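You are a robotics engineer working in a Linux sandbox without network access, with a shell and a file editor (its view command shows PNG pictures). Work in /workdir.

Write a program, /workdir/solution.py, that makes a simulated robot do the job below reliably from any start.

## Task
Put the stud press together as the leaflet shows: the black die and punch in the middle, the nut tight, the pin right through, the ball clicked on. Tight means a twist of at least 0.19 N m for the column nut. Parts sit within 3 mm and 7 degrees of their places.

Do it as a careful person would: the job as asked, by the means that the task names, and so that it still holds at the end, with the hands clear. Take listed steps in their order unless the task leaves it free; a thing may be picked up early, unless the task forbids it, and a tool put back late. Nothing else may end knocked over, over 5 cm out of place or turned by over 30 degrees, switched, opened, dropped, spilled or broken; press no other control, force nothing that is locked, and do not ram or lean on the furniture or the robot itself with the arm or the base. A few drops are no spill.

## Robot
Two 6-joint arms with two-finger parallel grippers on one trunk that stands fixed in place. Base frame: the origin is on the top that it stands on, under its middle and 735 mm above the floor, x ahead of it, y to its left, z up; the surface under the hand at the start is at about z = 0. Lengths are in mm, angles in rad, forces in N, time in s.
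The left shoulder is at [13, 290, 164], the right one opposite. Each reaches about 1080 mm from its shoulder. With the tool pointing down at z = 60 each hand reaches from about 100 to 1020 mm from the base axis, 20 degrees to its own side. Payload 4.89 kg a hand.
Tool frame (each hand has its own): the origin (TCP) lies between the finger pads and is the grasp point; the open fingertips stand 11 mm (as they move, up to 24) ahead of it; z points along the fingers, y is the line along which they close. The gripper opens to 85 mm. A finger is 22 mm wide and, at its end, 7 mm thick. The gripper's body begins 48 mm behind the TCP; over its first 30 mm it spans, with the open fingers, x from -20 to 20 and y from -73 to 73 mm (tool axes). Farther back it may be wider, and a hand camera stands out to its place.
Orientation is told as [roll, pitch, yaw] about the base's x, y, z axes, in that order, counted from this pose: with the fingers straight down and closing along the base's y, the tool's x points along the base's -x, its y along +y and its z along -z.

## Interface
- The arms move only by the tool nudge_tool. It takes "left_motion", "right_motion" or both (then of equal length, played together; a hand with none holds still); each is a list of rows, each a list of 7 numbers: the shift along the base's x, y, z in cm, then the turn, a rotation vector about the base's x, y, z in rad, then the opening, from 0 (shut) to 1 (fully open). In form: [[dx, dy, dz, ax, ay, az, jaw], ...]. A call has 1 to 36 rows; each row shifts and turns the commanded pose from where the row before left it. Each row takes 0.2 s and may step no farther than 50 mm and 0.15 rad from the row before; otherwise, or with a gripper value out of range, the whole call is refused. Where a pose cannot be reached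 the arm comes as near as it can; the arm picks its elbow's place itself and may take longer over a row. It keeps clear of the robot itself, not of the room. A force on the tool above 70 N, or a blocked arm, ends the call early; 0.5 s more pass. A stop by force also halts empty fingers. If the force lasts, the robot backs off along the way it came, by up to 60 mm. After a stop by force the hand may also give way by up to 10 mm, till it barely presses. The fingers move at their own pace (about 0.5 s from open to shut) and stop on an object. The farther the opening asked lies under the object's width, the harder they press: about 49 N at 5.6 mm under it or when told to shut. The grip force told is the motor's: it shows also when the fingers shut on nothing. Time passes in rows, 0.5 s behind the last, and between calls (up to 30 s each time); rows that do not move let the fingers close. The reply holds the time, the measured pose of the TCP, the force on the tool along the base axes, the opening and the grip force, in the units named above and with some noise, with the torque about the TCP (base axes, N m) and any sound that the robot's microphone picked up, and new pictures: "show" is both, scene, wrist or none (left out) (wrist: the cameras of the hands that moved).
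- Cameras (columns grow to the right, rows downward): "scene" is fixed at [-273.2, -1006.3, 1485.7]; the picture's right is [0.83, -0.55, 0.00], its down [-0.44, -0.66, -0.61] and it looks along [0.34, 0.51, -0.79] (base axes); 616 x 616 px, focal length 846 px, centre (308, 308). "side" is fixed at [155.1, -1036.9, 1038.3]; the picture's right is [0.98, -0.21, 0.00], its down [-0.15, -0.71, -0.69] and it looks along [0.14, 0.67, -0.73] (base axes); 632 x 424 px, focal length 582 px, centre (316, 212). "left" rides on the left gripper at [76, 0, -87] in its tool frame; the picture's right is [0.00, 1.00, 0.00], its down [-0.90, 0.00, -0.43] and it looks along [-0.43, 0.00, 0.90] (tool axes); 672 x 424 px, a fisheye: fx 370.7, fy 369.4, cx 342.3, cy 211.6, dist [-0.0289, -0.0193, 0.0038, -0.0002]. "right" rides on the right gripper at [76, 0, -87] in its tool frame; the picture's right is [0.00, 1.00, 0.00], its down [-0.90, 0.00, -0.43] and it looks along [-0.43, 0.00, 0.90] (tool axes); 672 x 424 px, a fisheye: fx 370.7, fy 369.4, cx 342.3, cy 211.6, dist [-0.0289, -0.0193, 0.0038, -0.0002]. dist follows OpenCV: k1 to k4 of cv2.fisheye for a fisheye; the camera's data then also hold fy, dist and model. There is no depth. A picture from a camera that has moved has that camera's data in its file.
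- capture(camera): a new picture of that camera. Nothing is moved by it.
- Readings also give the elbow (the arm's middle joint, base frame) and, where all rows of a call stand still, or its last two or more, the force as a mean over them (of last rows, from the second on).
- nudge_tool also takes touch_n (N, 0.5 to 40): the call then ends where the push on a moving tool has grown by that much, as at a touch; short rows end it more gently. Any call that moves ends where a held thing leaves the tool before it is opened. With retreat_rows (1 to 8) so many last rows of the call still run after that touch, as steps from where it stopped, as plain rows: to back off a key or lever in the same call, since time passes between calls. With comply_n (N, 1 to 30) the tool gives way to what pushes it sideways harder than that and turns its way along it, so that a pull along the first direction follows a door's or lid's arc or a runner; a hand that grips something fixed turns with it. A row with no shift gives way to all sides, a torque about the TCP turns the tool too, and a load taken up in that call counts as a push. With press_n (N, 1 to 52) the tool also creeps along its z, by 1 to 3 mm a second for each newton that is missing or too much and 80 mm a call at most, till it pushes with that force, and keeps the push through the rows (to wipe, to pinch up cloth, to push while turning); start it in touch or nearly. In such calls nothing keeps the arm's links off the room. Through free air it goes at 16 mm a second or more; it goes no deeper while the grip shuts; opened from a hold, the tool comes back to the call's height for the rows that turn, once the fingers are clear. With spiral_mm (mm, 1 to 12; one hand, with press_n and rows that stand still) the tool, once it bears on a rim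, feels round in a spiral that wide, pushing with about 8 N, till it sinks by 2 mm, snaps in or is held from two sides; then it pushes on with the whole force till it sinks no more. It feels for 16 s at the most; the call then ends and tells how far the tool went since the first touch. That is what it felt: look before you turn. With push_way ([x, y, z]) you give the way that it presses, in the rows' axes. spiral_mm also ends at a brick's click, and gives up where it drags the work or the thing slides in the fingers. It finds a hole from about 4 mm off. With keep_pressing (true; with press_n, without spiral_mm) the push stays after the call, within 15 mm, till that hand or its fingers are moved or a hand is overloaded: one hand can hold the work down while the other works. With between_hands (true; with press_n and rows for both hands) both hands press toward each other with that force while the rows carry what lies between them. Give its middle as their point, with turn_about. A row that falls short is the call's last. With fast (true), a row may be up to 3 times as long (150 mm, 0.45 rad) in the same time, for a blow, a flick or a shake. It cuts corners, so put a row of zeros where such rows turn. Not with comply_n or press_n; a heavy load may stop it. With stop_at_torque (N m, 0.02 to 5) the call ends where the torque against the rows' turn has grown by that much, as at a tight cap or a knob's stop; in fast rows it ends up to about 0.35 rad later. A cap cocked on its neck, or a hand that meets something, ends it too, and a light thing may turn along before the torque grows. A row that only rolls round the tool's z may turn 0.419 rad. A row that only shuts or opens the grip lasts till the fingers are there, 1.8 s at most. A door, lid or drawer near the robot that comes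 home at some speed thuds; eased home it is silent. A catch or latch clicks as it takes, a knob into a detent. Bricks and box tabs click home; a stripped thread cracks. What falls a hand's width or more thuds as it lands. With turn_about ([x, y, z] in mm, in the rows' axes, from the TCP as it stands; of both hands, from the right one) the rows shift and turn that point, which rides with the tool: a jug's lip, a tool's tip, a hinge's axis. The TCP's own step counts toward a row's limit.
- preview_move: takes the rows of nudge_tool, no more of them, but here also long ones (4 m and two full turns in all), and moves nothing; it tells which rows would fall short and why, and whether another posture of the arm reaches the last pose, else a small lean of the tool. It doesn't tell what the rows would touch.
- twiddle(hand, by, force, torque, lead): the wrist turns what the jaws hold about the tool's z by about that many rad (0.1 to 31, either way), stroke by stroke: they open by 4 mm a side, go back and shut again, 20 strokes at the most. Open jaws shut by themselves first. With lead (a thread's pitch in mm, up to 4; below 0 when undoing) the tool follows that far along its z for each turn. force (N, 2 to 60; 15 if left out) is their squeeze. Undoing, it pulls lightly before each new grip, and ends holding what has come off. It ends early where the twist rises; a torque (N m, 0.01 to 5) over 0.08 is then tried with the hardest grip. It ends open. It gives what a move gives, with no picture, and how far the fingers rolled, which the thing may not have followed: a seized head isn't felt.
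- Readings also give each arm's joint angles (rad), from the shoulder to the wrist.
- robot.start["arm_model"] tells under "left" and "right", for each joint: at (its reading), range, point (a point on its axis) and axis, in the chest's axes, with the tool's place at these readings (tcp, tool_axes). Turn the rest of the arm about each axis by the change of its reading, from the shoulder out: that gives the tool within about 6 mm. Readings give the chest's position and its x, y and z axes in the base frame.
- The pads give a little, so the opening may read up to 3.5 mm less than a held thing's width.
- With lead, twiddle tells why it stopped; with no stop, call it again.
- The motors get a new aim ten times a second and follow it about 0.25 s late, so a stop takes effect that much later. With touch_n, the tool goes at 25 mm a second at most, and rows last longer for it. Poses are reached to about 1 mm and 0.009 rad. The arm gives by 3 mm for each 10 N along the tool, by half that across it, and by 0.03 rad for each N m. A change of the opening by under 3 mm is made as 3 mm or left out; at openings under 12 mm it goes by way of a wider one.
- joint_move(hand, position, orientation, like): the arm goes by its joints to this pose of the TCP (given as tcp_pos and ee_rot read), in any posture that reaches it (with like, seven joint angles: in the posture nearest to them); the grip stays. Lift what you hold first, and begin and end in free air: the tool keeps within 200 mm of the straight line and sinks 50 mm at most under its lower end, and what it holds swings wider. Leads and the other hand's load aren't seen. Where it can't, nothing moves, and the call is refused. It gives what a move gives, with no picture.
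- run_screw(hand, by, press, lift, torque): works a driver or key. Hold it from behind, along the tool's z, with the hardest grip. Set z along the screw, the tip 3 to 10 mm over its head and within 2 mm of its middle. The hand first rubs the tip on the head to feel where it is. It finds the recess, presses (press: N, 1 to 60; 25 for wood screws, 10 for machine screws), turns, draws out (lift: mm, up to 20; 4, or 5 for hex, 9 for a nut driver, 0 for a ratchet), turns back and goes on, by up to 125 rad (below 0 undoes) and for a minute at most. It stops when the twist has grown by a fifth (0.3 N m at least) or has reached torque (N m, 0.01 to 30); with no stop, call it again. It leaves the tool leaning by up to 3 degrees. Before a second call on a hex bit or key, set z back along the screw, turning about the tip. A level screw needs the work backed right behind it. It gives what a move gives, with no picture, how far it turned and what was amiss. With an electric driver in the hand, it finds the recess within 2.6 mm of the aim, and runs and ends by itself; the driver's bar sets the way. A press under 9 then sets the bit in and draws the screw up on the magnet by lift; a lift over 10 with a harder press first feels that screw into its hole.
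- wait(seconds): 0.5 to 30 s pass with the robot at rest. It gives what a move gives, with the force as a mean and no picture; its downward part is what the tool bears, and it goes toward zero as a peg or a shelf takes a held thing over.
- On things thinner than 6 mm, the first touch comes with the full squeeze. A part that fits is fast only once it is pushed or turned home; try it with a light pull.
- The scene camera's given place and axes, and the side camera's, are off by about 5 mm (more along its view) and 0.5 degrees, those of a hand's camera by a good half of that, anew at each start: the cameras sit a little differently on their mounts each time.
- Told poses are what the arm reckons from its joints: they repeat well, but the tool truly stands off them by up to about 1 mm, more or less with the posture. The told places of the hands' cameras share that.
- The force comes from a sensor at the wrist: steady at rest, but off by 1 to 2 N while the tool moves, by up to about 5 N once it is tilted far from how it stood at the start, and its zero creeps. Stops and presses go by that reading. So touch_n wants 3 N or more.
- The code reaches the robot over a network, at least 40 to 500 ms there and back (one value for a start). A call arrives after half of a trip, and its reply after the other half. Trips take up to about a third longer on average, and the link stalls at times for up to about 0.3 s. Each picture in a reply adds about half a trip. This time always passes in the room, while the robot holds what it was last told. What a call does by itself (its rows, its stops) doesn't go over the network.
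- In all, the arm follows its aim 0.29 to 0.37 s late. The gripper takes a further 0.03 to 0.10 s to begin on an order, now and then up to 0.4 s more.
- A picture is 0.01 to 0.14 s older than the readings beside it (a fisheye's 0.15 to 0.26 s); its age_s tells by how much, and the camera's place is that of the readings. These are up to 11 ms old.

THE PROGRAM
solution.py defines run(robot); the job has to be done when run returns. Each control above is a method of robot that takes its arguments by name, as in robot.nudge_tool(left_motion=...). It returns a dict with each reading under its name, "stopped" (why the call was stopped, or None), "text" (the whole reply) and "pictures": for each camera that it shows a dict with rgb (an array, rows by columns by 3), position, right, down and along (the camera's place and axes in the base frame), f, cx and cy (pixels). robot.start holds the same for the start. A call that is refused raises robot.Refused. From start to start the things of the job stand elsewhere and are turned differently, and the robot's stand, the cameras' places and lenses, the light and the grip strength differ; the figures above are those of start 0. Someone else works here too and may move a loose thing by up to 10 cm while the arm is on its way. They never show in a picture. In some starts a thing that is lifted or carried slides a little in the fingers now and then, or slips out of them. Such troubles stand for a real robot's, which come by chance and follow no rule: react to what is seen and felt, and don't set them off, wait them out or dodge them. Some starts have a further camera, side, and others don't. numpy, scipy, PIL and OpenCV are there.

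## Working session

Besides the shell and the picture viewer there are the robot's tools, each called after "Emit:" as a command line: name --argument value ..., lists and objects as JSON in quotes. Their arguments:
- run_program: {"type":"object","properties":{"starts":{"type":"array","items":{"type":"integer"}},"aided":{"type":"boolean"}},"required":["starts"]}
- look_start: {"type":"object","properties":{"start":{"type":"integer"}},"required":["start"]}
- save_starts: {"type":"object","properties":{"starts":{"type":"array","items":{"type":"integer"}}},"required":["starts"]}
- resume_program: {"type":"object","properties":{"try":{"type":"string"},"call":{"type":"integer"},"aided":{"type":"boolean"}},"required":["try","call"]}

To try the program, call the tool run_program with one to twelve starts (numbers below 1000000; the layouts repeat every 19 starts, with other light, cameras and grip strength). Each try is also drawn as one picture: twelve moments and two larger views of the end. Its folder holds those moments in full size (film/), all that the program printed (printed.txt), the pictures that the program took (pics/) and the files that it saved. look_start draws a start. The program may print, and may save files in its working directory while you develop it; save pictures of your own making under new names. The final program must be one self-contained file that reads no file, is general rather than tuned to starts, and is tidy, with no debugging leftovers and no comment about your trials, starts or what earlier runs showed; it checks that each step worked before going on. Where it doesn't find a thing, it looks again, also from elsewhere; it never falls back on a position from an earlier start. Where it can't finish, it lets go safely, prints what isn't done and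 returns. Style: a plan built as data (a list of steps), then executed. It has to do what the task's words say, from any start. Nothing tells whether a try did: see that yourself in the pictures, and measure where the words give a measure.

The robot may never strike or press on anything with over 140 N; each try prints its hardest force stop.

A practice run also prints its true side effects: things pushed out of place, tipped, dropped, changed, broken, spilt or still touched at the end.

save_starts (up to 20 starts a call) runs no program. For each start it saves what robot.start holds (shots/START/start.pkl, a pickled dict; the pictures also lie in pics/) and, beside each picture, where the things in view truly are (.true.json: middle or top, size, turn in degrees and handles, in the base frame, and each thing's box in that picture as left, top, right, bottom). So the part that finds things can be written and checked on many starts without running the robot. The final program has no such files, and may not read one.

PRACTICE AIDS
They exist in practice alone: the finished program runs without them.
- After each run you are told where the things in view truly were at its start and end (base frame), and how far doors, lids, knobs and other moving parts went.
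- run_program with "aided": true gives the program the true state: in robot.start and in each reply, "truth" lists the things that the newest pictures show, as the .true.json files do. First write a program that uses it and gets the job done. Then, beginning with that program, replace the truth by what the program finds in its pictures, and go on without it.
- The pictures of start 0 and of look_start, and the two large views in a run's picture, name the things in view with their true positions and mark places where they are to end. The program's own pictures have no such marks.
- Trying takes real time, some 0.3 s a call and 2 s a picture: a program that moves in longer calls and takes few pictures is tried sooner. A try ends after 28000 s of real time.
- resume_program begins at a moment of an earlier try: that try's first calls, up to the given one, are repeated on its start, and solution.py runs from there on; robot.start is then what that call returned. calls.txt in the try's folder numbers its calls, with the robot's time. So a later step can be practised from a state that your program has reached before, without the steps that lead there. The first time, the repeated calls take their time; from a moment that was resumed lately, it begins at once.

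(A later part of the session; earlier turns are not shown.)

View /workdir/tmp/o.png

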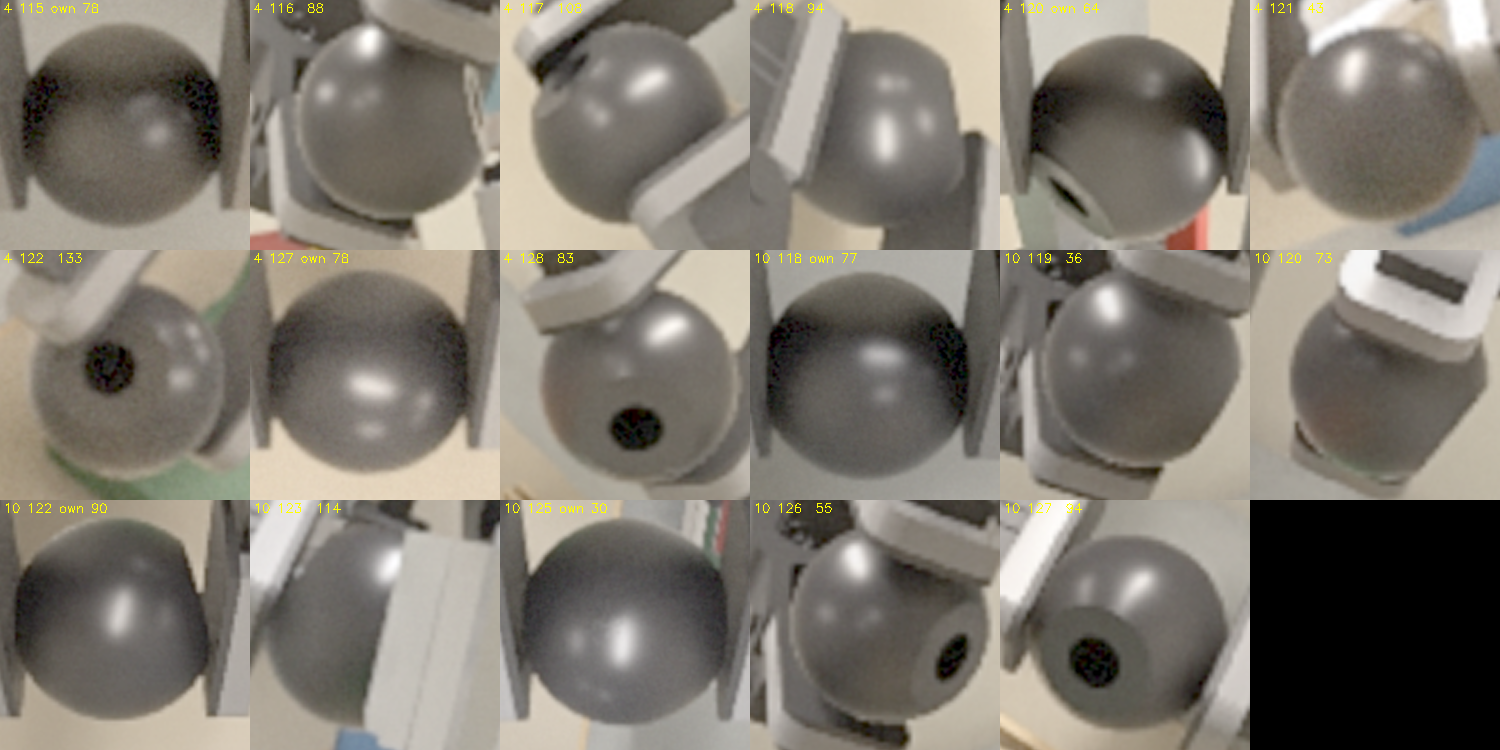

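```bash
cd /workdir && wc -l src/*.py && cat src/a_geometry.py src/b_models.py src/c_arm.py
```

```text
   305 src/a_geometry.py
   193 src/b_models.py
   207 src/c_arm.py
   221 src/d_vision.py
   198 src/e_finder.py
   245 src/f_cell.py
   188 src/g_scene.py
   147 src/h_grips.py
   264 src/i_actions.py
   121 src/j_plan.py
  2089 total
"""Assembles the stud press.  Lengths are in mm, angles in rad, forces in N; poses are 4 x 4 matrices."""
import copy
import itertools
import math
from collections import Counter
from contextlib import suppress
from dataclasses import dataclass, replace
from functools import cached_property, lru_cache
from typing import Callable

import cv2
import numpy as np
from scipy import ndimage
from scipy.sparse.csgraph import dijkstra
from scipy.spatial.transform import Rotation

# ---------------------------------------------------------------- geometry

X, Y, Z = np.eye(3)
DOWN = np.diag([-1.0, 1.0, -1.0])
HANDS = ("left", "right")


def norm(v):
    v = np.asarray(v)
    return np.sqrt(np.einsum("...i,...i", v, v))


def unit(v):
    v = np.asarray(v, float)
    return v / np.maximum(norm(v), 1e-12)[..., None]


def cross(a, b):
    a, b = np.asarray(a), np.asarray(b)
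    return a[..., [1, 2, 0]] * b[..., [2, 0, 1]] - a[..., [2, 0, 1]] * b[..., [1, 2, 0]]


def turn(rotvec):
    return cv2.Rodrigues(np.asarray(rotvec, float))[0]


def rotvec_of(rotation):
    return Rotation.from_matrix(rotation).as_rotvec()


def angle_between(a, b):
    return math.acos(float(np.clip(unit(a) @ unit(b), -1, 1)))


def turn_onto(a, b):
    """The shortest turn that takes direction a to direction b."""
    axis = cross(a, b)
    if norm(axis) < 1e-9:
        axis = cross(a, X if abs(unit(a)[0]) < 0.9 else Y)
    return turn(unit(axis) * angle_between(a, b))


def pose(position=(0, 0, 0), rotation=np.eye(3)):
    matrix = np.eye(4)
    matrix[:3, :3], matrix[:3, 3] = rotation, position
    return matrix


def inverse(matrix):
    return pose(-matrix[:3, :3].T @ matrix[:3, 3], matrix[:3, :3].T)


def apply(matrix, points):
    return np.asarray(points, float) @ matrix[:3, :3].T + matrix[:3, 3]


def shifted(matrix, shift):
    return pose(matrix[:3, 3] + shift, matrix[:3, :3])


def backed(tool, distance):
    return shifted(tool, -distance * tool[:3, 2])


def turned(matrix, rotation, about):
    return pose(about + rotation @ (matrix[:3, 3] - about), rotation @ matrix[:3, :3])


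def heading(direction):
    return math.atan2(direction[1], direction[0])


def circle(count):
    angles = (np.arange(count) + 0.5) * 2 * np.pi / count
    return np.stack([np.cos(angles), np.sin(angles), 0 * angles], axis=1)


def steps(half, spacing):
    """Evenly spread values between -half and half."""
    count = max(1, round(2 * half / spacing))
    return ((np.arange(count) + 0.5) * 2 / count - 1) * half


def sphere(count):
    """Evenly spread directions."""
    height, angle = steps(1, 2 / count), np.arange(count) * np.pi * (3 - math.sqrt(5))
    return np.stack([np.cos(angle) * np.sqrt(1 - height ** 2), np.sin(angle) * np.sqrt(1 - height ** 2), height], 1)


BOX, ROD, BALL = 0, 2, 3  # how many of a solid's axes are round


@dataclass
class Solid:
    """A box, a rod (along its own z) or a ball; `half` holds its half sizes."""
    form: int
    frame: np.ndarray
    half: np.ndarray
    paint: str

    def surface(self, spacing):
        """Points and outward normals all over the solid."""
        half, patches = self.half, []
        if self.form == BALL:
            normals = sphere(round(4 * np.pi * half[0] ** 2 / spacing ** 2))
            patches.append((normals * half[0], normals))
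        if self.form == ROD:
            ring = circle(max(6, round(2 * np.pi * half[0] / spacing)))
            patches += [(ring * half[0] + Z * height, ring) for height in steps(half[2], spacing)]
        for k, sign in itertools.product(range(self.form, 3), (-1, 1)):
            lines = [[sign * half[k]] if j == k else steps(half[j], spacing) for j in range(3)]
            points = np.array(list(itertools.product(*lines)))
            points = points[norm(points[:, :self.form]) <= half[0]]
            patches.append((points, np.tile(sign * np.eye(3)[k], (len(points), 1))))
        points, normals = map(np.concatenate, zip(*patches))
        return apply(self.frame, points), normals @ self.frame[:3, :3].T

    def edges(self, spacing):
        """Points and tangents of the sharp edges, as a list of pairs."""
        rotation, half, edges = self.frame[:3, :3], self.half, []
        if self.form == ROD:
            edges = [rim(apply(self.frame, Z * end), rotation[:, 2], half[0], spacing) for end in (-half[2], half[2])]
        if self.form == BOX:
            for k, u, v in itertools.product(range(3), (-1, 1), (-1, 1)):
                points = np.roll([0, u, v], k) * half + steps(half[k], spacing)[:, None] * np.eye(3)[k]
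                edges.append((apply(self.frame, points), np.tile(rotation[:, k], (len(points), 1))))
        return edges

    def contours(self, eye, spacing):
        """Like the edges, for the lines along which a round solid turns away from the eye."""
        centre, axis, radius = self.frame[:3, 3], self.frame[:3, 2], self.half[0]
        sight = eye - centre - (axis * ((eye - centre) @ axis) if self.form == ROD else 0)
        if self.form == BOX or norm(sight) < 1.2 * radius:
            return []
        sine, sight = radius / norm(sight), unit(sight)
        centre, radius = centre + sight * radius * sine, radius * math.sqrt(1 - sine * sine)
        if self.form == BALL:
            return [rim(centre, sight, radius, spacing)]
        line, aside = centre + steps(self.half[2], spacing)[:, None] * axis, radius * cross(axis, sight)
        return [(line + sign * aside, np.tile(axis, (len(line), 1))) for sign in (-1, 1)]


def rim(centre, normal, radius, spacing):
    ring, rotation = circle(max(12, round(2 * np.pi * radius / spacing))), turn_onto(Z, normal)
    return centre + radius * ring @ rotation.T, cross(Z, ring) @ rotation.T


def box(x, y, z, paint=""):
    low, high = np.sort(np.array([x, y, z], float)).T
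    return Solid(BOX, pose((low + high) / 2), (high - low) / 2, paint)


def beam(start, end, half_x, half_y, paint="", form=BOX):
    start, end = np.array(start, float), np.array(end, float)
    frame = pose((start + end) / 2, turn_onto(Z, end - start))
    return Solid(form, frame, np.array([half_x, half_y, norm(end - start) / 2]), paint)


def rod(start, end, radius, paint=""):
    return beam(start, end, radius, radius, paint, ROD)


def post(z, radius, paint="", at=(0, 0)):
    return rod((*at, z[0]), (*at, z[1]), radius, paint)


def ball(centre, radius, paint=""):
    return Solid(BALL, pose(centre), np.full(3, float(radius)), paint)


@dataclass
class Bulk:
    """Many solids in arrays, for distances and rays."""
    centre: np.ndarray
    axes: np.ndarray
    half: np.ndarray
    flat: np.ndarray

    @staticmethod
    def of(solids):
        frames = np.array([solid.frame for solid in solids])
        return Bulk(frames[:, None, :3, 3], frames[:, :3, :3], np.array([[solid.half] for solid in solids]),
                    np.array([[np.arange(3) >= solid.form] for solid in solids]))

    def __add__(self, other):
        return Bulk(*(np.concatenate(pair) for pair in zip(vars(self).values(), vars(other).values())))

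    def __getitem__(self, which):
        return Bulk(*(values[which] for values in vars(self).values()))

    def at(self, placing):
        return Bulk(apply(placing, self.centre), placing[:3, :3] @ self.axes, self.half, self.flat)

    def near(self, point, reach):
        return self[self.distances(point[None])[:, 0] < reach]

    def distances(self, points):
        """Signed distances, a row for each solid."""
        local = np.abs((points - self.centre) @ self.axes)
        over = np.where(self.flat, local - self.half, -1e6)
        radial = norm(local * ~self.flat) - self.half[..., 0]
        over[..., 0] = np.where(self.flat[..., 0], over[..., 0], radial)
        deepest = np.maximum(np.maximum(over[..., 0], over[..., 1]), over[..., 2])
        return norm(np.maximum(over, 0)) + np.minimum(deepest, 0)

    def distance(self, points):
        return self.distances(points).min(0, initial=1e3)

    def hit(self, origins, directions, shrink=0.0):
        """How far each ray runs until it is inside a solid; infinite where it meets none."""
        start, way, half = (origins - self.centre) @ self.axes, directions @ self.axes, self.half - shrink
        rate = 1 / np.where(np.abs(way) < 1e-9, 1e-9, way)
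        middle, span = -start * rate, np.where(self.flat, half * np.abs(rate), np.inf)
        start, way = start * ~self.flat, way * ~self.flat
        a, b = norm(way) ** 2 + 1e-12, np.einsum("...i,...i", start, way)
        root = np.sqrt(np.maximum(b * b - a * (norm(start) ** 2 - half[..., 0] ** 2), 0))
        near, far = np.maximum((-b - root) / a, 0), (root - b) / a
        for k in range(3):
            near, far = np.maximum(near, middle[..., k] - span[..., k]), np.minimum(far, middle[..., k] + span[..., k])
        return np.where(near < far, near, np.inf).min(0, initial=np.inf)


class Shape:
    """A rigid body made of solids.  `holes` are (centre, normal, radius) of the holes in its faces.

    A `ribbed` one shows edges all over, so that it is told only by the silhouette of its paint.
    """

    def __init__(self, solids, holes=(), spacing=2.5, ribbed=False):
        self.solids, self.holes, self.spacing, self.ribbed = solids, holes, spacing, ribbed
        self.bulk = Bulk.of(solids)

    @cached_property
    def sharp(self):
        edges = [rim(np.array(centre, float), normal, radius, self.spacing) for centre, normal, radius in self.holes]
        edges += [edge for solid in self.solids for edge in solid.edges(self.spacing)]
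        return tuple(map(np.concatenate, zip((np.zeros((0, 3)),) * 2, *edges)))

    @cached_property
    def faces(self):
        """Points and normals of the outer surface, and the number of the solid that each lies on."""
        patches = [solid.surface(self.spacing) for solid in self.solids]
        points, normals = map(np.concatenate, zip(*patches))
        owners = np.repeat(range(len(patches)), [len(patch[0]) for patch in patches])
        outer = self.bulk.distance(points + 0.2 * normals) > 0
        return points[outer], normals[outer], owners[outer]

    def painted(self, paint):
        """The faces of the solids in this paint."""
        chosen = np.array([solid.paint == paint for solid in self.solids])[self.faces[2]]
        return [values[chosen] for values in self.faces]

    @cached_property
    def skin(self):
        return np.concatenate([self.faces[0], self.sharp[0]])

    @cached_property
    def centre(self):
        return (self.skin.min(0) + self.skin.max(0)) / 2

    @cached_property
    def radius(self):
        return norm(self.skin - self.centre).max()

    @cached_property
    def patches(self):
        """The skin in coarse cells: their centres, their radius and the cell of each point."""
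        cells, groups = np.unique(np.round(self.skin / 24), axis=0, return_inverse=True)
        return cells * 24, 12 * math.sqrt(3), groups.ravel()

    def outline(self, eye):
        """Points and tangents of the edges and contours that the shape does not hide from the eye."""
        edges = [self.sharp] + [edge for solid in self.solids for edge in solid.contours(eye, self.spacing)]
        points, tangents = map(np.concatenate, zip(*edges))
        free = np.isinf(self.bulk.hit(points, unit(eye - points), 0.25))
        if self.ribbed:
            free &= np.isinf(self.bulk.hit(points, unit(points - eye), 0.25))
        return points[free], tangents[free]


def gap(shape, placing, obstacles, enough=30.0):
    """The shape's distance from the obstacles, if it is less than `enough`."""
    near = obstacles.near(apply(placing, shape.centre), shape.radius + enough)
    centres, radii, groups = shape.patches
    distances = near.distances(apply(placing, centres)) - radii
    close = distances < enough
    if not close.any():
        return enough
    return min(enough, near[close.any(1)].distance(apply(placing, shape.skin[close.any(0)[groups]])).min())
# ---------------------------------------------------------------- the kit
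# The bench frame stands on the table under the middle die seat: x towards the column, y to the left, z up.
# Each part's own frame is turned like the bench frame once the part is fitted.

BOARD_TOP = 11.0
STATIONS = (52.0, 0.0, -52.0)
COLUMN_X, PIVOT_X, HANDLE_X = 112.7, 56.0, -24.5
HOLDER_ROWS = (-170, -235, -300)
SIDES = (-1, 1)

BASE_SHAPE = Shape(
    [box((-29.5, 138.8), (-98.9, 98.9), (BOARD_TOP, 28), "green"),
     box((COLUMN_X - 17.3, COLUMN_X + 17.3), (-17.3, 17.3), (28, 87), "green"),
     box((COLUMN_X - 9.6, COLUMN_X + 9.6), (-9.6, 9.6), (87, 153.5)),
     post((153.5, 175), 3.9, at=(COLUMN_X, 0))]
    + [post((28, 44.5), 13.9, at=(0, y)) for y in STATIONS]
    + [post((28, 45), 2.6, at=(33, 72 * side)) for side in SIDES],
    [((0, y, 44.5), Z, 4.6) for y in STATIONS], spacing=4)
BOARD = Shape([box((-140, 190), (-420, 420), (0, BOARD_TOP))], spacing=20)
HOLDERS = Bulk.of(
    [post((BOARD_TOP, top), radius, at=(x, y)) for y in HOLDER_ROWS
     for x, radius, top in ((-110, 11.8, 26), (-49.5, 4, 21), (10, 11.8, 41))]
    + [box((x - 2.7, x + 2.7), (-334, -304), (BOARD_TOP, 29)) for x in (97.4, 112.3)]
    + [box((100, 110), (-334, -304), (BOARD_TOP, 23)), box((98, 112), (-360, -351), (BOARD_TOP, 16.5))]
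    + [box((-36, 4), (y - 2.8, y + 2.8), (BOARD_TOP, 19)) for y in (337, 352.5)]
    + [box((x - 3, x + 3), (228, 290), (BOARD_TOP, 19)) for x in (-110, -90)])
ROOM = Bulk.of([
    box((-420, 440), (-680, 630), (-50, 0)),  # table
    box((432, 900), (-1500, 1500), (-50, 1500)),  # wall ahead
    box((-1500, 900), (622, 1000), (-50, 1500)),  # wall to the left
    box((370, 440), (-1500, -520), (120, 260)),  # window sill
    box((-115, 230), (-820, -553), (0, 90))])  # bin
LEAFLET_FACE = Shape([beam((223, 0, 3), (376, 0, 269), 0.5, 212)], spacing=12)
LEAFLET_PLAY = 110.0  # how far to either side it may stand
CAMERA_POLE = Bulk.of([post((0, 90), 52), box((-80, 85), (-35, 35), (75, 130)), rod((10, 0, 120), (-190, 0, 900), 30)])


def leaflet_bulk(play):
    """The leaflet and its prop, wider by `play` on each side."""
    return Bulk.of([beam((231, 0, -4), (387, 0, 266), 18, 217 + play), box((290, 440), (-217 - play, 217 + play), (0, 110))])


def die_shape(paint):
    return Shape([post((0, 14), 4.0, paint), post((14, 25.6), 10.6, paint)], spacing=2)


def punch_shape(paint):
    return Shape([post((0, 52), 4.1, paint), post((52, 63.6), 9.5, paint)], spacing=2)


FENCE_SHAPE = Shape([box((-7, 7), (-85.8, 85.8), (0, 33.5), "grey")],
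                    [((0, 72 * side, z), Z, 3.1) for side in SIDES for z in (0, 33.5)], spacing=3)
HEAD_SHAPE = Shape(
    [box((-13.9, 13.9), (-69.8, 69.8), (0, 14.8), "grey"),
     box((13.9, COLUMN_X - 17.9), (-17.7, 17.7), (0, 14.8), "grey"),
< truncated lines 373-430 >
...y([X, -X, Y, -Y, Z]))
        return min(norm(apply(one, ends) - apply(other @ twin, ends)).max() for twin in (np.eye(4), *self.twins))

    @cached_property
    def probes(self):
        return self.shape.skin[::1 + len(self.shape.skin) // 700]

    def gaps(self, placing, others, points=None):
        """How far points of the part's skin are from the others; a thin stem may stand in anything round."""
        points = self.probes if points is None else points
        others = others.near(apply(placing, self.shape.centre), self.shape.radius + 15)
        distances = others.distances(apply(placing, points))
        distances[np.ix_(~others.flat[:, 0, 0], (norm(points[:, :2]) < 5) & self.round)] = 1e3
        return distances.min(0, initial=30)

    def overlaps(self, placing, others):
        points, normals, _ = self.shape.faces
        return self.gaps(placing, others, (points - 2.5 * normals)[::5]).min() < -1.5

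    def misfit(self, placing, others):
        """How far the part, in this pose, would be from resting on the others without tipping."""
        gaps = self.gaps(placing, others)
        outside = (self.probes - self.probes.mean(0)) @ placing[:3, :3].T @ circle(12).T > -2
        drop = np.where(outside, gaps[:, None], 30).min(0).max() - max(gaps.min(), 0)
        return abs(gaps.min()) + 0.7 * max(0, drop - 3)


UP, OVER = (0, 0, 1), (0, 0, -1)
BASE = Kind("base", BASE_SHAPE, "green", [UP], [], [], False)
BRASS_DIE, BLACK_DIE = (
    Kind(f"{name} die", die_shape(paint), paint, [UP, *leaning(1.12, 1.57)], [OVER], girths(21.2, 20, 22.5) + girths(8, 5))
    for name, paint in (("brass", "yellow"), ("black", "black")))
BRASS_PUNCH, BLACK_PUNCH = (
    Kind(f"{name} punch", punch_shape(paint), paint, [UP, *leaning(1.47)], [OVER, *leaning(1.25, 1.7)],
         girths(19, 57, 60) + girths(8.2, 30))
    for name, paint in (("brass", "yellow"), ("black", "black")))
FENCE = Kind(
    "fence", FENCE_SHAPE, "grey", [UP, (0, 0.1, 1), (1, 0, 0), (1, 0.1, 0)], [(0, 0.3, 1), (1, 0.3, 0)],
    pinches(X, 14, (0, 0, 22), (0, 26, 22)) + pinches(Z, 33.5, (0, 32, 16.75)), False,
    (half_turn(X, (0, 0, 16.75)), half_turn(Y, (0, 0, 16.75)), half_turn(Z, (0, 0, 0))))
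HEAD = Kind(
    "head", HEAD_SHAPE, "grey", [UP],
    [OVER, (-1, 0, 0), (0.7, 0, -0.7), *map(tuple, Z + 0.13 * circle(6)),
     *((x, y * side, z) for side in SIDES for x, y, z in ((0, 0.77, -0.64), (-0.41, 0.91, 0)))],
    pinches(Y, 36.6, (58, 0, 56), (58, 0, 14)), False)
WASHER = Kind("washer", WASHER_SHAPE, "black", [UP, *leaning(0.4)], leaning(0.8, 1.57), girths(33.2, 3.2),
              twins=(half_turn(X, (0, 0, 3.2)),))
NUT = Kind("nut", NUT_SHAPE, "grey", [UP, *leaning(0.32, 0.62, 0.94)], [OVER, *leaning(1.57, 2.7)],
           girths(30, 9.7) + pinches(Z, 14.6, (5, 0, 7.3)))
SPRING = Kind("spring", SPRING_SHAPE, "blue", [UP, *leaning(1.57)], leaning(0.5, 1.05), girths(16, 15, 19),
              twins=(half_turn(X, (0, 0, 11.7)),))
LEVER = Kind(
    "lever", LEVER_SHAPE, "red", [UP, *map(tuple, Z + 0.25 * circle(6))],
    [(0.94, 0, 0.35), (-0.65, 0, -0.76), (-1, 0, 0),
     *((x, y * side, z) for side in SIDES for x, y, z in ((-0.5, 0.59, -0.63), (0.44, 0.76, -0.47), (-0.69, 0.73, 0)))],
    pinches(Y, 17.6, (25, 0, 10), (52, 0, 9)) + pinches(X, 14.4, (0, 32, 6), (0, -32, 6)), False)
PIN = Kind("pin", PIN_SHAPE, "yellow", leaning(1.57, 1.42), [OVER, *leaning(1.15, 1.9)], girths(20.2, 52) + girths(7.6, 22))
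KNOB = Kind("ball", KNOB_SHAPE, "black", [UP], [], girths(30.8, KNOB_FLAT))


def fingertip(width):
    """How far the fingertips stand ahead of the TCP at this opening."""
    return math.sqrt(57.15 ** 2 - (width / 2 - 4.9) ** 2) - 32.3


@lru_cache(maxsize=None)
def gripper(width):
    """The hand in its tool frame, opened to this width: (the fingers' ends, the rest)."""
    tip, inner, ends = fingertip(width), width / 2, []
    rest = [box((-16, 16), (-34, 34), (-100, -48)), post((-200, -94), 38), box((-56, -30), (-18, 18), (-119, -79)),
            beam((36, 0, -122), (70, 0, -104), 6, 12), beam((88, 0, -112), (76, 0, -88), 14, 22)]
    for side in SIDES:
        ends += [box((-11, 11), (side * inner, side * (inner + 7.3)), (tip - 37, tip)),
                 box((-11, 11), (side * (inner + 7.3), side * (inner + 12.5)), (tip - 37, tip - 7))]
        knuckle = np.array([0, side * (51 + 0.09 * width), -63 - 0.29 * width])
        rest += [box((-14, 14), (side * (inner + 1), side * (inner + 15)), (tip - 46, tip - 31)),
                 box((-14.5, 14.5), (side * (inner + 7), side * (inner + 31)), (tip - 60, tip - 43)),
                 beam((0, side * (inner + 24), tip - 52), knuckle, 17, 9),
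                 beam(knuckle, (0, side * 28, -85), 17, 10),
                 beam((0, side * (inner + 7), tip - 44), (0, side * 13, -75), 19.5, 6)]
    return Shape(ends, spacing=4), Shape(rest, spacing=9)
# ---------------------------------------------------------------- the arms

OPEN = 85.0
GIVE = 0.3  # how far an arm yields for each newton
CAMERA_MOUNT = pose((76, 0, -87), turn(Y * -0.4435) @ turn(Z * np.pi / 2))


class Setback(Exception):
    """A move or a check did not go as planned; the step may be tried again."""


class Blocked(Setback):
    """No way was found for a move, so that it was not begun."""


class Missing(Exception):
    """A part cannot be found at all."""


class Undone(Exception):
    """The earlier steps that are given have to be done again."""


def tool_rotation(direction, yaw):
    """Fingers along `direction`, swung there from straight down after a turn by `yaw`."""
    return turn_onto(-Z, direction) @ turn(Z * yaw) @ DOWN


def sphere_chain(*links):
    """Rows of (x, y, z, radius) along links given as (start, end, radius, count)."""
    return np.concatenate([np.column_stack([start + np.arange(count)[:, None] / (count - 1) * (end - start),
                                            np.full(count, radius)]) for start, end, radius, count in links])


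def sphere_gap(some, others):
    return (norm(some[:, None, :3] - others[:, :3]) - some[:, None, 3] - others[:, 3]).min()


HAND_SPHERES = np.array([[0, 0, 0, 26], [0, 35, -35, 30], [0, -35, -35, 30], [0, 40, -72, 28], [0, -40, -72, 28],
                         [0, 0, -105, 44], [0, 0, -150, 42], [82, 0, -100, 25], [-40, 0, -100, 24]], float)


@dataclass
class Posture:
    """Where an arm's links are, as spheres, and how its wrist is rolled."""
    turret: float
    roll: float
    trunk: np.ndarray
    forearm: np.ndarray
    wrist: np.ndarray
    hand: np.ndarray

    @cached_property
    def links(self):
        return np.concatenate([self.trunk, self.forearm, self.wrist])

    @cached_property
    def spheres(self):
        return np.concatenate([self.links, self.hand])


class Arm:
    def __init__(self, robot, name):
        self.robot, self.name, self.reply = robot, name, robot.start
        self.side = 1 if name == "left" else -1
        model = robot.start["arm_model"][name]
        point, across = np.array(model["point"]), np.array(model["axis"][1])
        self.ranges = np.array(model["range"])[[0, 1, 3, 4, 5, 6]]
        self.root = point[0] + robot.start["chest position"]
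        self.column = sphere_chain((self.root - Z * 140, self.root, 68, 4))
        self.offset = (point[5] - point[0]) @ across
        self.upper, self.fore = (norm(cross(point[j] - point[i], across)) for i, j in ((1, 3), (3, 4)))
        self.reach = (np.array(model["tcp"]) - point[5]) @ np.array(model["tool_axes"][2])
        self.crank = (point[6] - point[5]) @ np.array(model["axis"][5]) * self.side
        self.aim, self.opening = self.tool, min(OPEN, self.width)
        self.mount = np.eye(4)  # where the camera truly sits, from its told place
        self.tint = None  # the colour of the board in this camera
        self.load = None  # the part in the fingers
        self.heard = []

    @property
    def tool(self):
        rotation = Rotation.from_euler("xyz", self.reply[self.name + "_ee_rot"]).as_matrix() @ DOWN
        return pose(self.reply[self.name + "_tcp_pos"], rotation)

    @property
    def width(self):
        return self.reply[self.name + "_width"]

    @property
    def force(self):
        return np.array(self.reply[self.name + "_wrist_force"])

    def posture(self, tool, spare=-np.inf):
        """The elbow-up posture for this pose; None if it comes within `spare` of a joint's stop or of a dead point."""
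        along = tool[:3, 2]
        wrist = tool[:3, 3] - self.reach * along
        radius = max(norm((wrist - self.root)[:2]), abs(self.offset))
        turret = heading(wrist - self.root) - math.asin(self.offset / radius)
        ahead = np.array([math.cos(turret), math.sin(turret), 0])
        across = cross(Z, ahead)
        crank = unit(cross(along, across))
        knee = wrist - self.crank * crank - self.root
        out, up = knee @ ahead, knee[2]
        cosine = np.clip((out ** 2 + up ** 2 - self.upper ** 2 - self.fore ** 2) / (2 * self.upper * self.fore), -1, 1)
        bend = math.acos(cosine)
        lift = math.atan2(out, up) - math.atan2(self.fore * math.sin(bend), self.upper + self.fore * cosine)
        roll = math.atan2(-tool[:3, 1] @ crank, -tool[:3, 0] @ crank)
        joints = np.array([turret, lift, bend, lift + bend + math.atan2(crank[2], crank @ ahead), np.pi / 2, roll])
        dead = (radius - abs(self.offset) - 20) / 100, bend - 0.27, 3.0 - bend, norm(cross(along, across)) - 0.34
        if min(*(joints - self.ranges[:, 0]), *(self.ranges[:, 1] - joints), *dead) < spare:
            return None
        aside = across * np.sign(self.offset)
        elbow = self.root + self.upper * (ahead * math.sin(lift) + Z * math.cos(lift))
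        knee = self.root + ahead * out + Z * up
        return Posture(
            turret, roll,
            sphere_chain((self.root - Z * 140, self.root, 68, 4), (self.root, self.root + aside * 145, 62, 4),
                         (self.root + aside * 138, elbow + aside * 138, 56, 9)),
            sphere_chain((elbow + aside * 140, elbow, 60, 3), (elbow, knee + aside * 7, 44, 9)),
            sphere_chain((knee, knee + aside * 134, 44, 4), (wrist - crank * 110, wrist, 44, 3),
                         (wrist - along * 15, wrist + along * 50, 44, 3)),
            np.column_stack([apply(tool, HAND_SPHERES[:, :3]), HAND_SPHERES[:, 3]]))

    def yaw_of(self, tool):
        """The tool's yaw, counted so that the wrist does not wind past its stop."""
        yaw = heading(-(turn_onto(tool[:3, 2], -Z) @ tool[:3, 0]))
        posture = self.posture(tool)
        return yaw + 2 * np.pi * round((posture.turret + posture.roll - yaw) / (2 * np.pi))

    def leg(self, start, goal, step):
        """Poses along the straight way from start to goal, a row apart."""
        shift, swing = goal[:3, 3] - start[:3, 3], angle_between(start[:3, 2], goal[:3, 2])
        first, last = self.yaw_of(start), self.yaw_of(goal)
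        count = max(1, math.ceil(max(norm(shift) / step, math.hypot(1.2 * swing, last - first) / 0.135)))
        return [pose(start[:3, 3] + share * shift,
                     tool_rotation(unit(start[:3, 2] + share * (goal[:3, 2] - start[:3, 2])), first + share * (last - first)))
                for share in np.arange(1, count + 1) / count]

    def rows(self, poses):
        rows, last = [], self.aim
        for goal in poses:
            shift, twist = (goal[:3, 3] - last[:3, 3]) / 10, rotvec_of(goal[:3, :3] @ last[:3, :3].T)
            count = max(1, math.ceil(norm(twist) / 0.148))
            rows += [[*map(float, shift / count), *map(float, twist / count), float(self.opening / OPEN)]] * count
            last = goal
        return rows

    def move(self, *goals, opening=None, step=45, rest=0, show=False, **options):
        """Go through the goals in straight legs, then stand for `rest` rows.  Returns why it stopped, if it did."""
        self.opening = self.opening if opening is None else float(np.clip(opening, 0, OPEN))
        poses = []
        for start, goal in zip((self.aim,) + goals, goals):
            if not np.allclose(start, goal, atol=1e-4):
                poses += poses[-1:] + self.leg(start, goal, step)
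        goal = poses[-1] if poses else self.aim
        rows = self.rows(poses + [goal] * max(rest, 3 * show, not poses))
        for first in range(0, len(rows), 36):
            shown = {"show": "wrist"} if show and first + 36 >= len(rows) else {}
            self.reply = self.robot.nudge_tool(**{self.name + "_motion": rows[first:first + 36]}, **shown, **options)
            self.heard.append(self.reply.get("heard") or "")
            if self.reply["stopped"] or "out of reach" in self.reply["text"]:
                break
        stopped, miss = self.reply["stopped"], self.tool[:3, 3] - goal[:3, 3]
        astray = norm(miss) > 6 or angle_between(self.tool[:3, 0], goal[:3, 0]) > 0.08
        self.aim = self.tool if stopped or astray else shifted(goal, 0.4 * miss)
        if "press_n" in options:
            self.aim = self.tool if stopped else shifted(self.tool, -GIVE * self.force)
        if self.load and self.width < 0.7 * self.load.grip.width - 1:
            self.load.lost = True
            raise Setback(f"the {self.unload().kind.name} has left the fingers")
        if not options and (stopped or astray):
            raise Setback(f"the {self.name} arm did not get where it was sent ({stopped or 'out of reach'})")
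        return stopped

    def unload(self):
        """Count the held part as standing where it now is."""
        part, self.load = self.load, None
        part.pose, part.grip = self.tool @ part.grip.hold, None
        return part

    def trim(self, goal, way):
        """Bring the TCP as close to the line through the goal along `way` as the joints allow."""
        for _ in range(3):
            self.move(goal, step=10, rest=1)
            if norm(cross(self.tool[:3, 3] - goal[:3, 3], way)) < 0.35:
                break

    def screw(self, torque, pitch):
        """Turn what lies between the fingers down its thread for a while; True once it is that tight."""
        self.reply = self.robot.twiddle(hand=self.name, by=31, torque=torque, lead=pitch)
        self.aim, self.opening = self.tool, self.width
        return "rose to the torque" in (self.reply["stopped"] or "")

    def unwind(self, back):
        """Draw the hand back, and roll it away from the wrist's stop."""
        roll = -0.4 * np.sign(self.reply[self.name + "_joint angles"][-1])
        goal = self.aim @ pose(-Z * back, turn(Z * roll))
        self.reply = self.robot.nudge_tool(**{self.name + "_motion": self.rows([goal])})
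        self.aim = goal

    def picture(self):
        """A picture from the hand at rest: the one that came with the last move, or a new one."""
        picture = self.reply["pictures"].get(self.name)
        if picture is None or self.reply is self.robot.start:
            picture = self.robot.capture(camera=self.name)["pictures"][self.name]
        return picture
```

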